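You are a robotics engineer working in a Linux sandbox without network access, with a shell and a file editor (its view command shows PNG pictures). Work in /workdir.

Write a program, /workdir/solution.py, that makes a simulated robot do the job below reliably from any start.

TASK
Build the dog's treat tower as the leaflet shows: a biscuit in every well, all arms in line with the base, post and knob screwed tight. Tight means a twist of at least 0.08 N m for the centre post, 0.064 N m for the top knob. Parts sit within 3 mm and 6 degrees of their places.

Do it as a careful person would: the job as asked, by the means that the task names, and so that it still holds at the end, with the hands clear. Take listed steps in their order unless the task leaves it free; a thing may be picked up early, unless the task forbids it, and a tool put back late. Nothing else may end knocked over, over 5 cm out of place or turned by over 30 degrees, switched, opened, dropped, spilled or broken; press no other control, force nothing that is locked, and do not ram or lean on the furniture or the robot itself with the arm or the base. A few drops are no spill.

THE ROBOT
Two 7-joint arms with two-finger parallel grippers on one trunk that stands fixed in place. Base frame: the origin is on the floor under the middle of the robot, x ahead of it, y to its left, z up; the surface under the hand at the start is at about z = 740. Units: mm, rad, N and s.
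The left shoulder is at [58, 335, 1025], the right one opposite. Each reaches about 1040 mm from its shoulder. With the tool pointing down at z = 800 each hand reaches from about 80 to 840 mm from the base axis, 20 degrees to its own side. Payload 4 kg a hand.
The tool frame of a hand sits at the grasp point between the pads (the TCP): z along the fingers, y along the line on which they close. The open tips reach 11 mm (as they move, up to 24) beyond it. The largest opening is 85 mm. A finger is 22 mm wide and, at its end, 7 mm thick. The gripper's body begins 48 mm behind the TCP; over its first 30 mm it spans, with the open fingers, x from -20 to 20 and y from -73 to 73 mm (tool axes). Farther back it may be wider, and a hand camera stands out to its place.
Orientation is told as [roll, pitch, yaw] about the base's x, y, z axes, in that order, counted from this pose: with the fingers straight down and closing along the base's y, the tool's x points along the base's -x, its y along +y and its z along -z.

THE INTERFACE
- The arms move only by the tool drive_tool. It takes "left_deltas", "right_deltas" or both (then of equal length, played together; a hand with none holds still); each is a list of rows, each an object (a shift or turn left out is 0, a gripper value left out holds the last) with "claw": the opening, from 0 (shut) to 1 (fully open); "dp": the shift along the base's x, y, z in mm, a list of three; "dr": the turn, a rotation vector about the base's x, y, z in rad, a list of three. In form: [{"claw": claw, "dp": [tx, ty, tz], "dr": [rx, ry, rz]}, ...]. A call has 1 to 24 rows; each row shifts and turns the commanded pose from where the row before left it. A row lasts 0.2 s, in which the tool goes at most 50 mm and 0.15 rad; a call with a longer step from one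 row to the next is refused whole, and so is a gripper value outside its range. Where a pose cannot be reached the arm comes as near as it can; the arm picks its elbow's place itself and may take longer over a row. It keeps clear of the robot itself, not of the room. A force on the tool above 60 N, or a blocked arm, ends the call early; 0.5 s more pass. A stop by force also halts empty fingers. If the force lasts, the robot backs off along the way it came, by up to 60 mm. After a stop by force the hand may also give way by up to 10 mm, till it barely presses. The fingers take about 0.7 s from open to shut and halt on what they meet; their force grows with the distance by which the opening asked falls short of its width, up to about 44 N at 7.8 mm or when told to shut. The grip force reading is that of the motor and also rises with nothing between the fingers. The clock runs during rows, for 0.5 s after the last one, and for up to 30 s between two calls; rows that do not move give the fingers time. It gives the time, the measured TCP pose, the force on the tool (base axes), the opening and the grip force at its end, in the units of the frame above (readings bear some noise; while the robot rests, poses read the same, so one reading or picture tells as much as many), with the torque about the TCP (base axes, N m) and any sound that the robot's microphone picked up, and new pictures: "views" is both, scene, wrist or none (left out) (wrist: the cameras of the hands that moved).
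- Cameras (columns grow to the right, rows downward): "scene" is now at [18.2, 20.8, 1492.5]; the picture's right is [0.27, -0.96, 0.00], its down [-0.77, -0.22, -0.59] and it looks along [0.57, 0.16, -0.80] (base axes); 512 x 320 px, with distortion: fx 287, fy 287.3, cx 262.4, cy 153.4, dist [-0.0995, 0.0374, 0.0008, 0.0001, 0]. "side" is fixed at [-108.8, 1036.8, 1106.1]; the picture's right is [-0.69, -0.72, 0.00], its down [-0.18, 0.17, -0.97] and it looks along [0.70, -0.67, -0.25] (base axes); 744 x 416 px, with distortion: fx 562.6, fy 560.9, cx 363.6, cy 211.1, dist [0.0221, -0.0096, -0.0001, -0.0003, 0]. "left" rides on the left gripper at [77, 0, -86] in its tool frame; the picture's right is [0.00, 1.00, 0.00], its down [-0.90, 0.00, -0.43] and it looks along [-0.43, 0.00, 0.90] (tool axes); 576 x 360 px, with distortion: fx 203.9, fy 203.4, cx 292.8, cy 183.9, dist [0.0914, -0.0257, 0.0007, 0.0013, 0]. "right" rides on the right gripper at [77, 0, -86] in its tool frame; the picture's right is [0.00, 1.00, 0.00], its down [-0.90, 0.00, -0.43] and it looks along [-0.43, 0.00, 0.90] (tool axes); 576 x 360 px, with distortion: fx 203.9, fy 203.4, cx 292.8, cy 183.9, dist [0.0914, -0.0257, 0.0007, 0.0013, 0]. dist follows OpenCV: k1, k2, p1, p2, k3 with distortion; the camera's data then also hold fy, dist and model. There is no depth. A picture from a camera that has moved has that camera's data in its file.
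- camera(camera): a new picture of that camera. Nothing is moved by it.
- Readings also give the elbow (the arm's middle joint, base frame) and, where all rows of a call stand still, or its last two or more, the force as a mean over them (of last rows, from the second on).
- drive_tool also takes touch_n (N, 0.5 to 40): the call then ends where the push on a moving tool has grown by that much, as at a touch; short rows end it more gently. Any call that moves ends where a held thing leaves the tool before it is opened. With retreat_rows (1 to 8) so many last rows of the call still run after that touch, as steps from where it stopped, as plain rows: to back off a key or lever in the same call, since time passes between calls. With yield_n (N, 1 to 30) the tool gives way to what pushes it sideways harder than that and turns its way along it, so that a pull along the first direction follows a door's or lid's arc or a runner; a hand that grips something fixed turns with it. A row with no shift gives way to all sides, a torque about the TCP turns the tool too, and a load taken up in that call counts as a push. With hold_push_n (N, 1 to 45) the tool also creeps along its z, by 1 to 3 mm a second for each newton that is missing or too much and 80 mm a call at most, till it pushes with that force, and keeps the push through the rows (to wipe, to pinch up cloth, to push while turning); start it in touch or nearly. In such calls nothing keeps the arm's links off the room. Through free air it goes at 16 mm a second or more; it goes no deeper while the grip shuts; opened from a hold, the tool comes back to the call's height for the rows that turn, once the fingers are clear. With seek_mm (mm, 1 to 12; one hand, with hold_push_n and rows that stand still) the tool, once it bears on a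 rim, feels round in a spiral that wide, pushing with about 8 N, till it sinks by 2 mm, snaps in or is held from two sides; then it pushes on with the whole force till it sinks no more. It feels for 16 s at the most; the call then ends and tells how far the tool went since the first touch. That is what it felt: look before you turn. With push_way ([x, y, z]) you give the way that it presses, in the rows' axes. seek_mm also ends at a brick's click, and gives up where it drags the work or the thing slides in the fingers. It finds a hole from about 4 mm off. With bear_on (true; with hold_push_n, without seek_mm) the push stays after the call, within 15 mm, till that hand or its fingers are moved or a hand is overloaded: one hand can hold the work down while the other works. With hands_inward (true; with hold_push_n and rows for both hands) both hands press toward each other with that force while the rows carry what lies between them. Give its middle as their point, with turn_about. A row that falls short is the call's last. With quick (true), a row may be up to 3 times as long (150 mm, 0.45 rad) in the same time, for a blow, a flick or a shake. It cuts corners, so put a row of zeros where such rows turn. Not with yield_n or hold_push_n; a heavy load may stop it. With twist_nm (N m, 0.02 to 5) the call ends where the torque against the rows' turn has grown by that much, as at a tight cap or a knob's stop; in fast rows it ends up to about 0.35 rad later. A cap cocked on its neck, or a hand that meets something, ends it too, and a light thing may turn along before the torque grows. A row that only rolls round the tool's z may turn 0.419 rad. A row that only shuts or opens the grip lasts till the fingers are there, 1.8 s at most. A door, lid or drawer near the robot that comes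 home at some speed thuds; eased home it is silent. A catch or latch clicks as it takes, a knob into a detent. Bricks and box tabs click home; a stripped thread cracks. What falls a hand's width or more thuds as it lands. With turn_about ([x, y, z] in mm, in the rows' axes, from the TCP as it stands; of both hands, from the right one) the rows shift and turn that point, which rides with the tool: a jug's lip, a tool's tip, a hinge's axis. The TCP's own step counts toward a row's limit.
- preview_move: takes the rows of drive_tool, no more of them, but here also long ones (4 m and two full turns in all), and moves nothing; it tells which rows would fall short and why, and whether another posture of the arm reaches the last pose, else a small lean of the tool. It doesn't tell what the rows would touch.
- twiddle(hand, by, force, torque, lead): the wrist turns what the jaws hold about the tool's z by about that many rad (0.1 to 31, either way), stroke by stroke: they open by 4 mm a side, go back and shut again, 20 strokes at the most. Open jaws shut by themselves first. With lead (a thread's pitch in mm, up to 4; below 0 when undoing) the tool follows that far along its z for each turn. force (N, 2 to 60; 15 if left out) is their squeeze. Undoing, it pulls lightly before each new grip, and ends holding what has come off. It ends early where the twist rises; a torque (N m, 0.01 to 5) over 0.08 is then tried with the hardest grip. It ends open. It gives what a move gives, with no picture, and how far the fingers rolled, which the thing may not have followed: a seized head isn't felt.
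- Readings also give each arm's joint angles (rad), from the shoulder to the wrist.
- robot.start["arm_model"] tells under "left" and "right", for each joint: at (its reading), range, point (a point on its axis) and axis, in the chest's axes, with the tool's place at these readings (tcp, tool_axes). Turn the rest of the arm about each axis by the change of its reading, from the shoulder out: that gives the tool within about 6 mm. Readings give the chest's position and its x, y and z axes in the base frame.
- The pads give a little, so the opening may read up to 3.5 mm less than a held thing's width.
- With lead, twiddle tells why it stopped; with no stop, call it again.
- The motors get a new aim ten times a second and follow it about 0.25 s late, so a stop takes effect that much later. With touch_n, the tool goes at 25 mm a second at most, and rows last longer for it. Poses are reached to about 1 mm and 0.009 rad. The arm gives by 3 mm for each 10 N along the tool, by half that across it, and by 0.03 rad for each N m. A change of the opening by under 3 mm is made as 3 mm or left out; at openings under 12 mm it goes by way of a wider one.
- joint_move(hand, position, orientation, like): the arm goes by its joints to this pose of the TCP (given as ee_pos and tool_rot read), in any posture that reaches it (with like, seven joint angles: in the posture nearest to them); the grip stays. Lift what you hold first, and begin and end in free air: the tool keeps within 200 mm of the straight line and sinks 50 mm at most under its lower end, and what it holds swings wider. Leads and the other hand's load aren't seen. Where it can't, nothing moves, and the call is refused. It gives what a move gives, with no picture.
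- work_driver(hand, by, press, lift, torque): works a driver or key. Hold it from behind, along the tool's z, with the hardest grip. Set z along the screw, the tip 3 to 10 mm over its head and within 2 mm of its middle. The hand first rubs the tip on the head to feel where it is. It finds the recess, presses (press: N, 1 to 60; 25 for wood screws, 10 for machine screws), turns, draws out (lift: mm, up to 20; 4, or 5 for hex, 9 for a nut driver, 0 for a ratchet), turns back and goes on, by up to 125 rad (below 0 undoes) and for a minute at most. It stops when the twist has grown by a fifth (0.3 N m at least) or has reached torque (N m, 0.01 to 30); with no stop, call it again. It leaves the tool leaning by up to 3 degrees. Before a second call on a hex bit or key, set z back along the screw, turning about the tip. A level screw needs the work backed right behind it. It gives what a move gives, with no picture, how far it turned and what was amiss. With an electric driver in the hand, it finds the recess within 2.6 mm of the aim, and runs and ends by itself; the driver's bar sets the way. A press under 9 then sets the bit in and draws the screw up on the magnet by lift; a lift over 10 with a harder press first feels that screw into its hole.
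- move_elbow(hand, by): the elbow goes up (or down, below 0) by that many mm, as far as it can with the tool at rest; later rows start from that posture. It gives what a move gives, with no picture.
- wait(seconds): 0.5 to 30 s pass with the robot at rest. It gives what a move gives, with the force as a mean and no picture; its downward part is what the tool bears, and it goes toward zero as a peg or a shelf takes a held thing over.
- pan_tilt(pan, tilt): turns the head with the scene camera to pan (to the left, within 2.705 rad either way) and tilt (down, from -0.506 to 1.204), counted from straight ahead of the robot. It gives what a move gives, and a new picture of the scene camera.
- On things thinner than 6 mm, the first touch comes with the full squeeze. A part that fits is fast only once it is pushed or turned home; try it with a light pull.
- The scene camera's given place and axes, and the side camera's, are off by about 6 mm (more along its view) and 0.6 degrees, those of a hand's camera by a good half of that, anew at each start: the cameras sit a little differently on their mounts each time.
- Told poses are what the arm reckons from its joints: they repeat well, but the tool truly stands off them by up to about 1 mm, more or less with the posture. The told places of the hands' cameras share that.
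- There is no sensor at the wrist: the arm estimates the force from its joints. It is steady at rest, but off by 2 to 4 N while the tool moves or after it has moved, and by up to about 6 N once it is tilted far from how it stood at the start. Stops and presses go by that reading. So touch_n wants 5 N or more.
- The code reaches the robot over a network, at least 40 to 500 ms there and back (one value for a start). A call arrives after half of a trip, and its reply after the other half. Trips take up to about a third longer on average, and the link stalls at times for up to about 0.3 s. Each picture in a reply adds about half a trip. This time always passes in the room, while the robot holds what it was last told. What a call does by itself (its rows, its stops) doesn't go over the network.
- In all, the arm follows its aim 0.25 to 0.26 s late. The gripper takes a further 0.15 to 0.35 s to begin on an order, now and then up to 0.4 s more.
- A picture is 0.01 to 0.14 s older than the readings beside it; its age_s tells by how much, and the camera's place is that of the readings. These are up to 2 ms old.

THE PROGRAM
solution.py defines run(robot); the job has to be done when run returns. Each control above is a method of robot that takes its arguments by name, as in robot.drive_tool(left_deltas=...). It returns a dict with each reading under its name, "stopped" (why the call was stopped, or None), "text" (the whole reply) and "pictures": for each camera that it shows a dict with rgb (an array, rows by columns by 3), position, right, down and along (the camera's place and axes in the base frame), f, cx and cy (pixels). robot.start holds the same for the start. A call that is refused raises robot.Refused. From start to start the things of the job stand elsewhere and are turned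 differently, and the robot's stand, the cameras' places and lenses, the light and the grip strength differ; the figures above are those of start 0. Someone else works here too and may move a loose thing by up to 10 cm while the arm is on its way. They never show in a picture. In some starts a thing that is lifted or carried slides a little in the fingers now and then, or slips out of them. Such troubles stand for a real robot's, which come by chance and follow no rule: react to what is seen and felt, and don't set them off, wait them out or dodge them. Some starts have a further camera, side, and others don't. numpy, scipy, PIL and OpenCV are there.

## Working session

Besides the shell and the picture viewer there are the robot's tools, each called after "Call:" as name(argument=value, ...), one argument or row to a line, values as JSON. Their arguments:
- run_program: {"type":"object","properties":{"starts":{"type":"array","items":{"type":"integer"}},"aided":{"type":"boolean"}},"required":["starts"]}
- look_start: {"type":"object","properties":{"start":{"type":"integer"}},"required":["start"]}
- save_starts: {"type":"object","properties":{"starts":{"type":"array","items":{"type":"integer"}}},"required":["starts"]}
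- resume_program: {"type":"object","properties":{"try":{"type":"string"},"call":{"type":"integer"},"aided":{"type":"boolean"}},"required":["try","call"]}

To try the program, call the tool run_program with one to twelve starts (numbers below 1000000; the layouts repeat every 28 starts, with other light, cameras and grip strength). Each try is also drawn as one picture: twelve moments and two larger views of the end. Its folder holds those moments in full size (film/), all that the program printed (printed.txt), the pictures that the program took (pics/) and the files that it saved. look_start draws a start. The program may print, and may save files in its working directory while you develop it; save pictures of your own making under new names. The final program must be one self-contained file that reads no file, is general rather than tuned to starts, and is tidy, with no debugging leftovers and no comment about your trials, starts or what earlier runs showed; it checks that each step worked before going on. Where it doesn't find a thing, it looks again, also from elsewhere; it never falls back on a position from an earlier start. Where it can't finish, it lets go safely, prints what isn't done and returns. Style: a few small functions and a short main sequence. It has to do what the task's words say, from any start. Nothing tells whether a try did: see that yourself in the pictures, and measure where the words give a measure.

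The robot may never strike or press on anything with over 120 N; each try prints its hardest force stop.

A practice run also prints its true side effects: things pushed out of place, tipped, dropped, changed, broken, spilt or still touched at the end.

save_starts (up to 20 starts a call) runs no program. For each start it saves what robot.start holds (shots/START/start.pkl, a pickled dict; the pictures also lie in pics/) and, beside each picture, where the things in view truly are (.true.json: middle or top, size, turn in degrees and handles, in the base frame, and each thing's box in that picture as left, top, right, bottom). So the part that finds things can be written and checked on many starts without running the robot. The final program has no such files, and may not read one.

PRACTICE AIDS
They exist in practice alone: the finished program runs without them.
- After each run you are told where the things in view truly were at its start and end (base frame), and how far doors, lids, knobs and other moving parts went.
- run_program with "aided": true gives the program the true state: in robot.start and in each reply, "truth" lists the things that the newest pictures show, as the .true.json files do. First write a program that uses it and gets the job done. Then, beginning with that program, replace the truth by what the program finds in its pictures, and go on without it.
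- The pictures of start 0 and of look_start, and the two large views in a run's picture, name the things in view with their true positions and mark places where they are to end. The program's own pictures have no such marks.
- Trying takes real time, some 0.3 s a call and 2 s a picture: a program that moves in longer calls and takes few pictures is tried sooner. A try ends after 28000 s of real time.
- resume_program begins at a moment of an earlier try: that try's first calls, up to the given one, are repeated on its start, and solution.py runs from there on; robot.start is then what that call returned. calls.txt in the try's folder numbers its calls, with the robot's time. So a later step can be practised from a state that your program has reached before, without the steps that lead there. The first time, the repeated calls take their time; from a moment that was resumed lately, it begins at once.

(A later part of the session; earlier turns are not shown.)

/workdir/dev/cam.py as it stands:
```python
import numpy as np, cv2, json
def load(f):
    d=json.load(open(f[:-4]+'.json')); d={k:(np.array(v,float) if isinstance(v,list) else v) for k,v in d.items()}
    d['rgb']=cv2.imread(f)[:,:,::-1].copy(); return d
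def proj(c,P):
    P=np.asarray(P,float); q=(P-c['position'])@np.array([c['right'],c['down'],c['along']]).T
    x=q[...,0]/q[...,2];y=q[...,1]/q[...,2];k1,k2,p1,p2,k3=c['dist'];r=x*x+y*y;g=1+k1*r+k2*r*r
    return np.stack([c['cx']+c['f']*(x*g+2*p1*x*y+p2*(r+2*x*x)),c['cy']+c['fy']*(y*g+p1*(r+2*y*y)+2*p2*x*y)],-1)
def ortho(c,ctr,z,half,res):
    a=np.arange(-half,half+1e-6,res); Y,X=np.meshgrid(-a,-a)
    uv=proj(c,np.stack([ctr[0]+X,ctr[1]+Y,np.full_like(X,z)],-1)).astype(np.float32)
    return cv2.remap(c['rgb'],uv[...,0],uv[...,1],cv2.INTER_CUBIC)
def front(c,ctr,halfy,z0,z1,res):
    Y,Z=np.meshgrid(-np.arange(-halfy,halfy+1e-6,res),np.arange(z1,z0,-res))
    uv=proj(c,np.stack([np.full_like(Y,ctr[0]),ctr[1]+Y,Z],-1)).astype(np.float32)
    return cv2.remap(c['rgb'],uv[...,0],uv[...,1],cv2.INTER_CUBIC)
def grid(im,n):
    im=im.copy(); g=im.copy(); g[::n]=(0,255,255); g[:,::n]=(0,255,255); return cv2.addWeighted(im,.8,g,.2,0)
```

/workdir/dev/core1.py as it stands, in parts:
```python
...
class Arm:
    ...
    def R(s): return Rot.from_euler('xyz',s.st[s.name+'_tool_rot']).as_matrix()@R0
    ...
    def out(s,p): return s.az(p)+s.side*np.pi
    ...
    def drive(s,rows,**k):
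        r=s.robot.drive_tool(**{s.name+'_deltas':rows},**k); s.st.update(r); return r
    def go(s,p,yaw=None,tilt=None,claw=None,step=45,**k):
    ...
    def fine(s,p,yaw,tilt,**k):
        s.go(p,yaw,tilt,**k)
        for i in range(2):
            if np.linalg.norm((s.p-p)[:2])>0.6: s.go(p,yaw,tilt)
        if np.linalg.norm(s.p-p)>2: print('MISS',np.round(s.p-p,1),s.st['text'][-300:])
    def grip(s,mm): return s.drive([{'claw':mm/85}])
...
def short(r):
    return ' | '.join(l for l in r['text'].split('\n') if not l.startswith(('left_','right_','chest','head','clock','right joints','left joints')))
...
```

View /workdir/v/a.png

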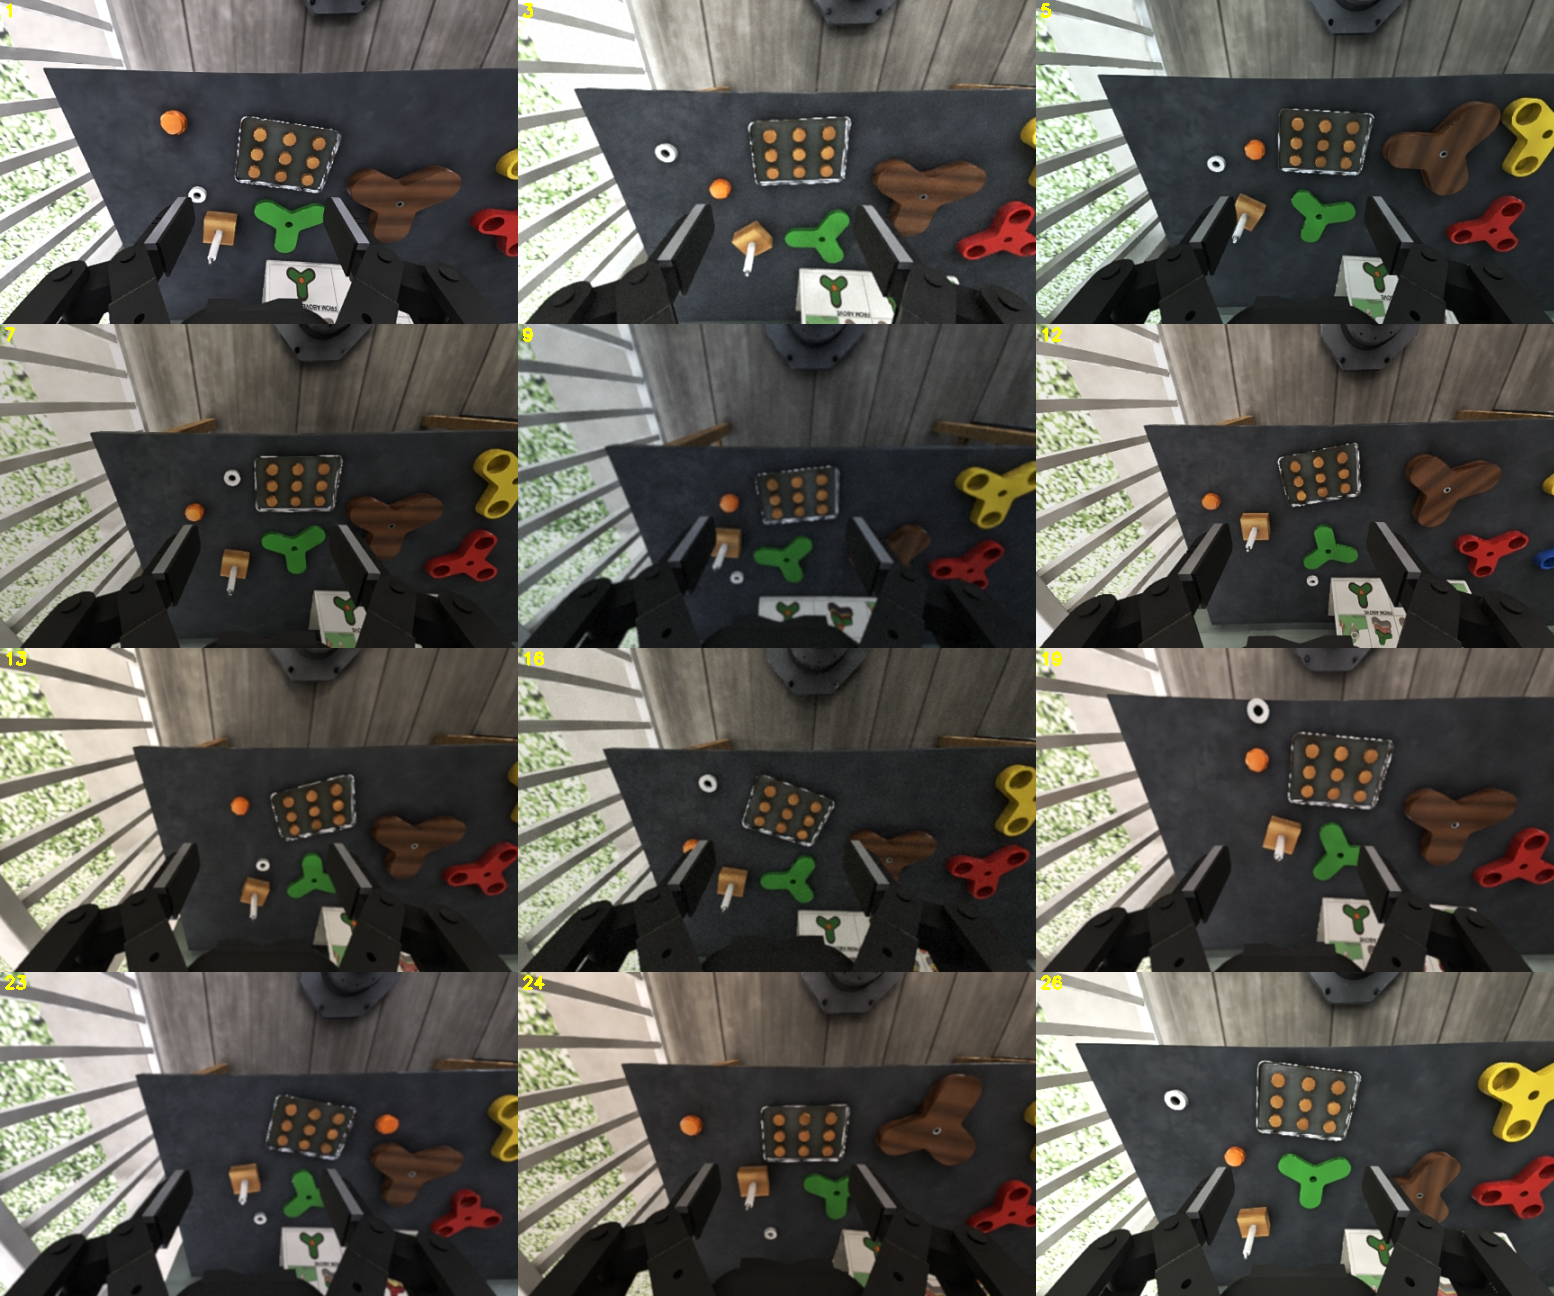

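```bash
cd /workdir; python3 - <<'E'
import pickle,numpy as np,glob,sys
sys.path.insert(0,'dev')
from cam import *
from scipy.spatial.transform import Rotation as Rot
np.set_printoptions(linewidth=200,suppress=True)
for s in range(0,28,2):
    d=pickle.load(open(f'shots/{s}/start.pkl','rb')); P=d.get('pictures',d); o=[]
    for h in('left','right'):
        c=P[h]; R=Rot.from_euler('xyz',d[h+'_tool_rot']).as_matrix()@np.diag([-1,1,-1]); 
        o+=[(R.T@(c['position']-d[h+'_ee_pos'])).round(1),(R.T@c['along']).round(2),c['f'],c['rgb'].shape[:2],c['dist'][:2]]
    print(s,*o)
for f in sorted(glob.glob('runs/007_start0/pics/*right.png'))[::4]:
    c=load(f); im=cv2.GaussianBlur(c['rgb'].astype(np.float32),(0,0),1); v=im.max(2); sat=1-im.min(2)/(v+1e-3)
    sel=(v>25)&(v<110)&(sat<0.35); sel[215:]=False
    h=cv2.cvtColor(im/255,cv2.COLOR_RGB2HSV); b=(h[...,0]>24)&(h[...,0]<34)&(h[...,1]>.55)&(v>100)
    print(f[-13:],np.median(im[sel],0).round(),np.median(im[b],0).round() if b.any() else '',im.mean().round())
c=load('runs/007_start0/pics/269_left.png'); print(c['rgb'][205,250:264].T); c=load('runs/007_start0/pics/199_right.png'); print(c['rgb'][152,268:284].T)
E
```

```text
0 [ 76.6   0.9 -85.8] [-0.43  0.    0.9 ] 203.9 (360, 576) [ 0.0914 -0.0257] [ 76.   -0.5 -85.8] [-0.43  0.    0.9 ] 203.9 (360, 576) [ 0.0914 -0.0257]
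2 [ 77.1  -1.  -85.7] [-0.43  0.    0.9 ] 203.9 (360, 576) [ 0.0914 -0.0257] [ 77.2   0.6 -86. ] [-0.43  0.    0.9 ] 203.9 (360, 576) [ 0.0914 -0.0257]
4 [ 77.7  -0.1 -86. ] [-0.43 -0.    0.9 ] 203.9 (360, 576) [ 0.0914 -0.0257] [ 77.    0.9 -85.8] [-0.43 -0.    0.9 ] 203.9 (360, 576) [ 0.0914 -0.0257]
6 [ 76.2  -0.6 -85.9] [-0.43  0.    0.9 ] 203.9 (360, 576) [ 0.0914 -0.0257] [ 77.5  -0.8 -85.6] [-0.43  0.    0.9 ] 203.9 (360, 576) [ 0.0914 -0.0257]
8 [ 76.4   0.6 -85.8] [-0.43 -0.    0.9 ] 203.9 (360, 576) [ 0.0914 -0.0257] [ 76.3  -0.4 -85.9] [-0.43 -0.    0.9 ] 203.9 (360, 576) [ 0.0914 -0.0257]
10 [ 77.8  -0.2 -85.9] [-0.43  0.    0.9 ] 203.9 (360, 576) [ 0.0914 -0.0257] [ 76.8   0.9 -85.8] [-0.43 -0.    0.9 ] 203.9 (360, 576) [ 0.0914 -0.0257]
12 [ 76.9   0.5 -85.8] [-0.43  0.    0.9 ] 203.9 (360, 576) [ 0.0914 -0.0257] [ 75.9  -0.4 -85.8] [-0.43  0.    0.9 ] 203.9 (360, 576) [ 0.0914 -0.0257]
14 [ 77.1   0.4 -85.8] [-0.43 -0.    0.9 ] 203.9 (360, 576) [ 0.0914 -0.0257] [ 76.    0.7 -86. ] [-0.43 -0.    0.9 ] 203.9 (360, 576) [ 0.0914 -0.0257]
16 [ 76.6  -0.5 -85.8] [-0.43  0.    0.9 ] 203.9 (360, 576) [ 0.0914 -0.0257] [ 77.4  -0.3 -85.9] [-0.43  0.    0.9 ] 203.9 (360, 576) [ 0.0914 -0.0257]
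18 [ 76.2  -0.8 -86. ] [-0.43 -0.    0.9 ] 203.9 (360, 576) [ 0.0914 -0.0257] [ 77.6  -0.8 -85.9] [-0.43 -0.    0.9 ] 203.9 (360, 576) [ 0.0914 -0.0257]
20 [ 76.8  -0.5 -85.9] [-0.43 -0.    0.9 ] 203.9 (360, 576) [ 0.0914 -0.0257] [ 77.2   0.2 -86.1] [-0.43 -0.    0.9 ] 203.9 (360, 576) [ 0.0914 -0.0257]
22 [ 76.8  -0.5 -85.6] [-0.43 -0.    0.9 ] 203.9 (360, 576) [ 0.0914 -0.0257] [ 77.6  -0.1 -85.7] [-0.43 -0.    0.9 ] 203.9 (360, 576) [ 0.0914 -0.0257]
24 [ 76.9   0.8 -85.7] [-0.43 -0.    0.9 ] 203.9 (360, 576) [ 0.0914 -0.0257] [ 76.2  -0.3 -85.7] [-0.43 -0.    0.9 ] 203.9 (360, 576) [ 0.0914 -0.0257]
26 [ 77.3  -0.7 -85.8] [-0.43 -0.    0.9 ] 203.9 (360, 576) [ 0.0914 -0.0257] [ 77.5   0.7 -85.7] [-0.43 -0.    0.9 ] 203.9 (360, 576) [ 0.0914 -0.0257]
145_right.png [50. 54. 61.] [162. 116.  68.] 70.0
205_right.png [50. 54. 63.] [176. 127.  75.] 82.0
221_right.png [61. 65. 74.] [168. 119.  71.] 83.0
239_right.png [47. 51. 60.] [154. 107.  65.] 67.0
250_right.png [60. 65. 75.] [166. 119.  70.] 81.0
293_right.png [47. 52. 61.] [171. 121.  72.] 81.0
312_right.png [46. 51. 59.] [167. 121.  71.] 73.0
355_right.png [55. 60. 70.] [181. 132.  77.] 86.0
373_right.png [43. 47. 56.]  56.0
384_right.png [54. 60. 70.] [203. 150.  87.] 79.0
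[[ 41  39  38  34  30  31  39 150 218 206 207 208 209 207]
 [ 44  43  41  37  33  32  38 145 209 195 193 195 196 193]
 [ 49  47  46  42  38  31  17  88 116  83  77  78  79  76]]
[[ 56  53  51  48  43  40  37  33  34  56  96 135 161 171 173 174]
 [ 60  56  53  50  44  43  39  32  28  42  69  95 111 118 120 121]
 [ 65  61  59  56  49  47  42  34  24  27  44  59  68  69  69  68]]
```

```bash
cd /workdir; python3 - <<'E'
import re,json,glob,numpy as np
from scipy.spatial.transform import Rotation as Rot
np.set_printoptions(linewidth=200,suppress=True)
L=[(m[1],np.array(eval(m[2])),np.array(eval(m[3]))) for m in re.finditer(r'(left|right) t=\S+ p=(\[.*?\]) r=(\[.*?\])',open('runs/007_start0/printed.txt').read())]
seen=set()
for f in sorted(glob.glob('runs/007_start0/pics/*t.json')):
    c=json.load(open(f)); h=f.split('_')[-1][:-5]; Rc=np.array([c['right'],c['down'],c['along']]).T
    for n,p,r in L:
        R=Rot.from_euler('xyz',r).as_matrix()@np.diag([-1,1,-1]); d=R.T@(c['position']-p)
        if n==h and np.linalg.norm(d-[77,0,-86])<2.5 and abs((R.T@c['right'])[0])<0.004 and (h,round(r[2],1)) not in seen: seen.add((h,round(r[2],1))); print(f[-14:],p,r,d.round(1),(R.T@c['along']).round(3),(R.T@c['right']).round(3)); break
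E
```

```text
/176_left.json [620.9 586.5 764.2] [ 0.     0.356 -1.761] [ 78.    0.7 -85.6] [-0.432 -0.005  0.902] [-0.001  1.     0.005]
/185_left.json [450.1 211.9 900.2] [0.    0.349 2.529] [ 76.1  -1.  -86. ] [-0.43  -0.001  0.903] [-0.001  1.     0.001]
203_right.json [440.6  -7.5 773.4] [-0.002 -0.007  3.002] [ 77.6   0.1 -85.6] [-0.43  -0.001  0.903] [-0.     1.     0.001]
/272_left.json [426.8 383.3 763.6] [-0.002  0.351 -2.091] [ 77.1  -0.4 -85.8] [-0.43   0.001  0.903] [ 0.001  1.    -0.001]
/328_left.json [664.3 357.7 764. ] [ 0.003  0.353 -3.07 ] [ 77.1  -0.9 -85.8] [-0.431 -0.001  0.902] [0.    1.    0.001]
379_right.json [659.3  -6.7 764.5] [ 0.005  0.354 -2.063] [ 76.7   1.3 -85.5] [-0.43  -0.001  0.903] [0.    1.    0.002]
389_right.json [483.3 141.6 900.9] [ 0.     0.342 -1.653] [ 76.3   1.1 -85.6] [-0.429  0.     0.903] [0.001 1.    0.   ]
```

```bash
cd /workdir; cat dev/core1.py > solution.py; cat >> solution.py <<'E'
def turn(A,ang,dz=0,step=0.4,**k):
    n=int(np.ceil(abs(ang)/step)); return A.drive([{'dr':[0,0,ang/n],'dp':[0,0,dz/n]}]*n,**k)
def tz(robot,A):
    r=robot.wait(seconds=1); A.st.update(r); return r['right_wrist_torque'][2]
def tr(robot):
    r=robot.camera(camera='right'); print('    ',[(t['name'][:5],t['centre'],t['yaw']) for t in r['truth'] if t['name'][:3] in('top','puz','cen')]); return r
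def run(robot):
    st=dict(robot.start); st.update(robot.wait(seconds=0.5)); L=Arm(robot,'left',st); A=Arm(robot,'right',st)
    A.go(A.p+Z*30); k=np.array([541,-350,0.]); A.go(k+Z*900,A.out(k),0,claw=0.75)
    y=A.out(k); A.fine(k+Z*800,y,0); A.fine(k+Z*768,y,0); A.grip(0); A.go(k+Z*920); h=np.array([486.3,186.6,0]); y=A.out(h); A.go(h+Z*920,y,0)
    for off in ([0,0],[-1,0],[0,1],[1,0],[0,-1]):
        A.fine(h+Z*897+[*off,0],y,0); A.go(A.p-Z*12,touch_n=6,step=3); print(off,A.p)
        if A.p[2]<890: break
    A.grip(55); p=A.p-Z*1.5; y0=y+2.6
    for i in range(8):
        A.go(p-Z*i*1.05,y0,0); A.grip(0); turn(A,-5.3,-1.05); A.grip(55); 
        if i>5: tr(robot)
        turn(A,5.3)
    A.go(p-Z*9,y0,0)
    for i in range(5):
        A.grip(0); turn(A,-0.8); t1=tz(robot,A); F=A.st['right_wrist_force']; A.grip(55); print('free',round(t1-tz(robot,A),2),F); tr(robot)
    for w,push in ((40,25),(38,25),(0,25),(0,15)):
        A.go(p-Z*9,y0,0); A.grip(w); g=A.st['right_grip_force']; A.drive([{'dp':[0,0,0]}]*4,hold_push_n=push)
        for i in range(3):
            r=turn(A,-0.3); t1=tz(robot,A); print(w,g,t1,A.st['right_wrist_force'],short(r)[:100])
        A.grip(55); print('twist',round(t1-tz(robot,A),2)); tr(robot)
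    A.go(p-Z*9,y0,0); r=robot.twiddle(hand='right',by=3,lead=1.25,force=30,torque=0.15); st.update(r); print(short(r)); tr(robot)
    A.go(A.p+Z*60)
E

```

```text
(no output)
```

Call:
resume_program(
  try="runs/006_start0",
  call=120,
  aided=true,
)

```text
start 0: the program ran to its end; ended at 482 s after 141 calls; force stops 0; side effects: none; picture: runs/012_start0/film.png
truly, at the start (base frame, mm): puzzle base middle [486.0, 168.0, 755.0], turned 175.0 degrees; blue tier middle [617.0, 642.0, 750.0], turned 49.0 degrees; round biscuit middle [441.0, -7.0, 750.0], turned -98.0 degrees; round biscuit middle [433.0, -62.0, 750.0], turned -81.0 degrees; round biscuit middle [425.0, -118.0, 750.0], turned -64.0 degrees; yellow tier middle [466.0, 422.0, 750.0], turned -90.0 degrees; round biscuit middle [481.0, -13.0, 750.0], turned -58.0 degrees; round biscuit middle [473.0, -68.0, 750.0], turned -41.0 degrees; round biscuit middle [464.0, -123.0, 750.0], turned -24.0 degrees; red tier middle [716.0, 376.0, 750.0], turned -26.0 degrees; round biscuit middle [520.0, -18.0, 750.0], turned -18.0 degrees; round biscuit middle [512.0, -74.0, 750.0], turned -1.0 degrees; round biscuit middle [504.0, -129.0, 750.0], turned 16.0 degrees; green cover middle [697.0, 33.0, 746.0], turned -88.0 degrees; spacer ring middle [533.0, -236.0, 745.0], turned -46.0 degrees; centre post middle [672.0, -221.0, 795.0], turned -112.0 degrees
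truly, at the end (base frame, mm): puzzle base middle [475.0, 202.0, 755.0], turned 37.0 degrees; blue tier middle [617.0, 642.0, 750.0], turned 49.0 degrees; round biscuit middle [441.0, -7.0, 750.0], turned -98.0 degrees; round biscuit middle [433.0, -62.0, 750.0], turned -81.0 degrees; round biscuit middle [425.0, -118.0, 750.0], turned -64.0 degrees; yellow tier middle [466.0, 422.0, 750.0], turned -90.0 degrees; round biscuit middle [481.0, -13.0, 750.0], turned -58.0 degrees; round biscuit middle [473.0, -68.0, 750.0], turned -41.0 degrees; round biscuit middle [464.0, -123.0, 750.0], turned -24.0 degrees; red tier middle [716.0, 376.0, 750.0], turned -26.0 degrees; round biscuit middle [520.0, -18.0, 750.0], turned -18.0 degrees; round biscuit middle [512.0, -74.0, 750.0], turned -1.0 degrees; round biscuit middle [504.0, -129.0, 750.0], turned 16.0 degrees; green cover middle [697.0, 33.0, 746.0], turned -88.0 degrees; spacer ring middle [533.0, -236.0, 745.0], turned -46.0 degrees; centre post middle [486.0, 187.0, 813.0], turned 118.0 degrees
[0, 0] [488.  187.9 889. ]
     [('puzzl', [484.0, 169.0, 755.0], 170.0), ('centr', [487.0, 187.0, 813.0], -109.0)]
     [('puzzl', [506.0, 188.0, 755.0], -82.0), ('centr', [488.0, 186.0, 813.0], -1.0)]
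free 0.12 [-1.1, -0.5, 0.4]
     [('puzzl', [504.0, 178.0, 755.0], -114.0), ('centr', [488.0, 185.0, 813.0], -33.0)]
free 0.06 [0.5, -0.4, -3.2]
     [('puzzl', [493.0, 168.0, 755.0], -158.0), ('centr', [486.0, 185.0, 813.0], -77.0)]
free 0.15 [-2.3, 1.4, 0.4]
     [('puzzl', [479.0, 168.0, 755.0], 157.0), ('centr', [486.0, 185.0, 813.0], -122.0)]
free 0.17 [2.3, -0.8, 0.0]
     [('puzzl', [469.0, 178.0, 755.0], 112.0), ('centr', [486.0, 185.0, 813.0], -167.0)]
free 0.23 [2.0, -1.0, 0.2]
     [('puzzl', [469.0, 193.0, 755.0], 68.0), ('centr', [486.0, 187.0, 813.0], 149.0)]
40 36.7 -0.07 [0.8, 0.6, 0.4] 
40 36.7 0.12 [0.7, -1.8, 0.1] stopped in row 1 (right hand): the held thing left the tool; the commanded pose is now the measured 
40 36.7 -0.07 [1.7, 1.0, -1.3] 
twist -0.01
     [('puzzl', [470.0, 193.0, 755.0], 67.0), ('centr', [487.0, 186.0, 813.0], 148.0)]
38 16.8 0.15 [0.3, -1.2, 10.5] 
38 16.8 0.11 [1.0, -1.0, 7.9] 
38 16.8 0.39 [-0.6, -0.8, 5.4] 
twist 0.64
     [('puzzl', [470.0, 194.0, 755.0], 65.0), ('centr', [487.0, 187.0, 813.0], 146.0)]
0 43.1 0.42 [0.1, -1.6, 18.0] 
0 43.1 0.67 [1.2, -2.1, 15.2] 
0 43.1 0.73 [0.8, -1.2, 11.4] 
twist 0.8
     [('puzzl', [470.0, 196.0, 755.0], 62.0), ('centr', [486.0, 187.0, 813.0], 143.0)]
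0 43.4 0.48 [0.1, -1.2, 11.7] 
0 43.4 0.63 [-1.1, -2.1, 10.3] 
0 43.4 0.51 [0.1, 0.0, 9.6] 
twist 0.61
     [('puzzl', [473.0, 202.0, 755.0], 45.0), ('centr', [485.0, 189.0, 813.0], 126.0)]
fingers rolled: 0.017 | strokes: 2 | stopped: the twist at the wrist rose to the torque asked for
     [('puzzl', [475.0, 202.0, 755.0], 37.0), ('centr', [486.0, 187.0, 813.0], 118.0)]
```

```bash
cd /workdir && ls && ls runs dev v | head -100 && cat dev/core1.py && cat dev/cam.py && cat mont.py
```

```text
dev
mont.py
pics
runs
shots
solution.py
start0
v
dev:
cam.py
col.py
core0.py
core1.py

runs:
003_start0
004_start0
005_start0
006_start0
007_start0
008_start0
009_start0
010_start9
011_start0
012_start0

v:
a.png
b.png
c.png
import numpy as np, cv2, pickle
from scipy.spatial.transform import Rotation as Rot
R0=np.diag([-1.,1.,-1.])
def rot(yaw=0,tilt=0): return Rot.from_euler('xyz',[0,tilt,yaw]).as_matrix()@R0
def wrap(a,per=2*np.pi): return (a+per/2)%per-per/2
def unit(a): return np.array([np.cos(a),np.sin(a),0])
Z=np.array([0,0,1.])
class Arm:
    def __init__(s,robot,name,st):
        s.robot=robot;s.name=name;s.st=st;s.side=1 if name=='left' else -1; s.sh=np.array([58,335.*s.side,1025])
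    @property
    def p(s): return np.array(s.st[s.name+'_ee_pos'],float)
    @property
    def R(s): return Rot.from_euler('xyz',s.st[s.name+'_tool_rot']).as_matrix()@R0
    def az(s,p): return np.arctan2(p[1]-s.sh[1],p[0]-s.sh[0])
    def out(s,p): return s.az(p)+s.side*np.pi
    @property
    def yaw(s):
        y=s.st[s.name+'_tool_rot'][2]; g=s.out(s.p)-s.side*s.st[s.name+'_joint angles'][6]; return g+wrap(y-g)
    @property
    def tilt(s): return s.st[s.name+'_tool_rot'][1]
    def info(s):
        n=s.name;t=s.st
        return f"{n} t={t['clock']} p={t[n+'_ee_pos']} r={t[n+'_tool_rot']} F={t[n+'_wrist_force']} T={t[n+'_wrist_torque']} w={t[n+'_grip_width']} g={t[n+'_grip_force']} q7={t[n+'_joint angles'][6]} {(t['stopped'] or '')[:70]}"
    def drive(s,rows,**k):
        r=s.robot.drive_tool(**{s.name+'_deltas':rows},**k); s.st.update(r); return r
    def go(s,p,yaw=None,tilt=None,claw=None,step=45,**k):
        y0,t0=s.yaw,s.tilt; yaw=y0 if yaw is None else yaw; tilt=t0 if tilt is None else tilt
        dp=np.array(p,float)-s.p
        n=int(max(1,np.ceil(np.linalg.norm(dp)/step),np.ceil(np.hypot(yaw-y0,tilt-t0)/0.13)))
        Rs=[s.R]+[rot(y0+(yaw-y0)*i/n,t0+(tilt-t0)*i/n) for i in range(1,n+1)]
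        rows=[{'dp':(dp/n).tolist(),'dr':Rot.from_matrix(b@a.T).as_rotvec().tolist()} for a,b in zip(Rs,Rs[1:])]
        if claw is not None: rows[0]['claw']=claw
        for i in range(0,n,24): r=s.drive(rows[i:i+24],**k)
        return r
    def fine(s,p,yaw,tilt,**k):
        s.go(p,yaw,tilt,**k)
        for i in range(2):
            if np.linalg.norm((s.p-p)[:2])>0.6: s.go(p,yaw,tilt)
        if np.linalg.norm(s.p-p)>2: print('MISS',np.round(s.p-p,1),s.st['text'][-300:])
    def grip(s,mm): return s.drive([{'claw':mm/85}])
    def shot(s):
        r=s.robot.camera(camera=s.name); s.truth=r.get('truth')
        return r['pictures'][s.name]
    def see(s,name):
        s.shot(); return [t for t in s.truth if name in t['name']]
def show(ts):
    for t in ts: print('   T',t['name'],t['centre'],t['yaw'],t['tilt'],t['foot_top_z'])
def hole(t):
    a=np.radians(t['yaw']+90); return np.array(t['centre'])*[1,1,0]-unit(a)*(18 if 'base' in t['name'] else 16.5),a
def short(r):
    return ' | '.join(l for l in r['text'].split('\n') if not l.startswith(('left_','right_','chest','head','clock','right joints','left joints')))
def near_arm(a,d): return d+wrap(a-d,2*np.pi/3)
def plate(A,name,z0,th,guess,B,tilt=0.35):
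    A.go([*A.p[:2],950]); g=np.array([*guess,900.]); y=A.out(g); A.go(g-unit(A.az(g))*60,y,tilt,claw=0.9)
    for i in range(2):
        h,a=hole(A.see(name)[0]); y=near_arm(a,A.out(h)); p=h+unit(y)*45+Z*(740+24)
        A.fine(p+Z*45,y,tilt)
    A.shot(); A.fine(p,y,tilt); print(A.info()); A.grip(0); print(A.info()); show(A.see(name))
    A.go(p+Z*25); print(A.info()); show(A.see(name))
    A.go(p+Z*140); 
    h,a=B; y=near_arm(a,A.out(h)); p=h+unit(y)*45+Z*(z0+24)
    q=p.copy(); q[2]=864+24+12
    A.go(q+unit(y)*110,y,tilt); show(A.see(name)); A.fine(q,y,tilt); print(A.info()); show(A.see(name))
    r=A.go(p-Z*3,step=10,touch_n=8); print(A.info()); show(A.see(name)); A.grip(70); print(A.info())
    A.go([*(A.p+unit(y)*0)[:2],900]); show(A.see(name)+[t for t in A.truth if 'base' in t['name']]); 
    return hole([t for t in A.truth if 'base' in t['name']][0])
import numpy as np, cv2, json
def load(f):
    d=json.load(open(f[:-4]+'.json')); d={k:(np.array(v,float) if isinstance(v,list) else v) for k,v in d.items()}
    d['rgb']=cv2.imread(f)[:,:,::-1].copy(); return d
def proj(c,P):
    P=np.asarray(P,float); q=(P-c['position'])@np.array([c['right'],c['down'],c['along']]).T
    x=q[...,0]/q[...,2];y=q[...,1]/q[...,2];k1,k2,p1,p2,k3=c['dist'];r=x*x+y*y;g=1+k1*r+k2*r*r
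    return np.stack([c['cx']+c['f']*(x*g+2*p1*x*y+p2*(r+2*x*x)),c['cy']+c['fy']*(y*g+p1*(r+2*y*y)+2*p2*x*y)],-1)
def ortho(c,ctr,z,half,res):
    a=np.arange(-half,half+1e-6,res); Y,X=np.meshgrid(-a,-a)
    uv=proj(c,np.stack([ctr[0]+X,ctr[1]+Y,np.full_like(X,z)],-1)).astype(np.float32)
    return cv2.remap(c['rgb'],uv[...,0],uv[...,1],cv2.INTER_CUBIC)
def front(c,ctr,halfy,z0,z1,res):
    Y,Z=np.meshgrid(-np.arange(-halfy,halfy+1e-6,res),np.arange(z1,z0,-res))
    uv=proj(c,np.stack([np.full_like(Y,ctr[0]),ctr[1]+Y,Z],-1)).astype(np.float32)
    return cv2.remap(c['rgb'],uv[...,0],uv[...,1],cv2.INTER_CUBIC)
def grid(im,n):
    im=im.copy(); g=im.copy(); g[::n]=(0,255,255); g[:,::n]=(0,255,255); return cv2.addWeighted(im,.8,g,.2,0)
import cv2,sys,numpy as np
def mont(files,out,cols,scale=1,labels=None):
    ims=[cv2.imread(f) if isinstance(f,str) else f for f in files]
    ims=[cv2.resize(i,None,fx=scale,fy=scale,interpolation=cv2.INTER_CUBIC if scale>1 else cv2.INTER_AREA) for i in ims]
    h=max(i.shape[0] for i in ims);w=max(i.shape[1] for i in ims)
    rows=(len(ims)+cols-1)//cols
    M=np.zeros((rows*h,cols*w,3),np.uint8)
    for k,i in enumerate(ims):
        r,c=divmod(k,cols);M[r*h:r*h+i.shape[0],c*w:c*w+i.shape[1]]=i
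        if labels: cv2.putText(M,str(labels[k]),(c*w+4,r*h+16),0,0.55,(0,255,255),2)
    cv2.imwrite(out,M)
if __name__=='__main__':
    mont(sys.argv[4:],sys.argv[1],int(sys.argv[2]),float(sys.argv[3]),[f.split('/')[-1] for f in sys.argv[4:]])
```

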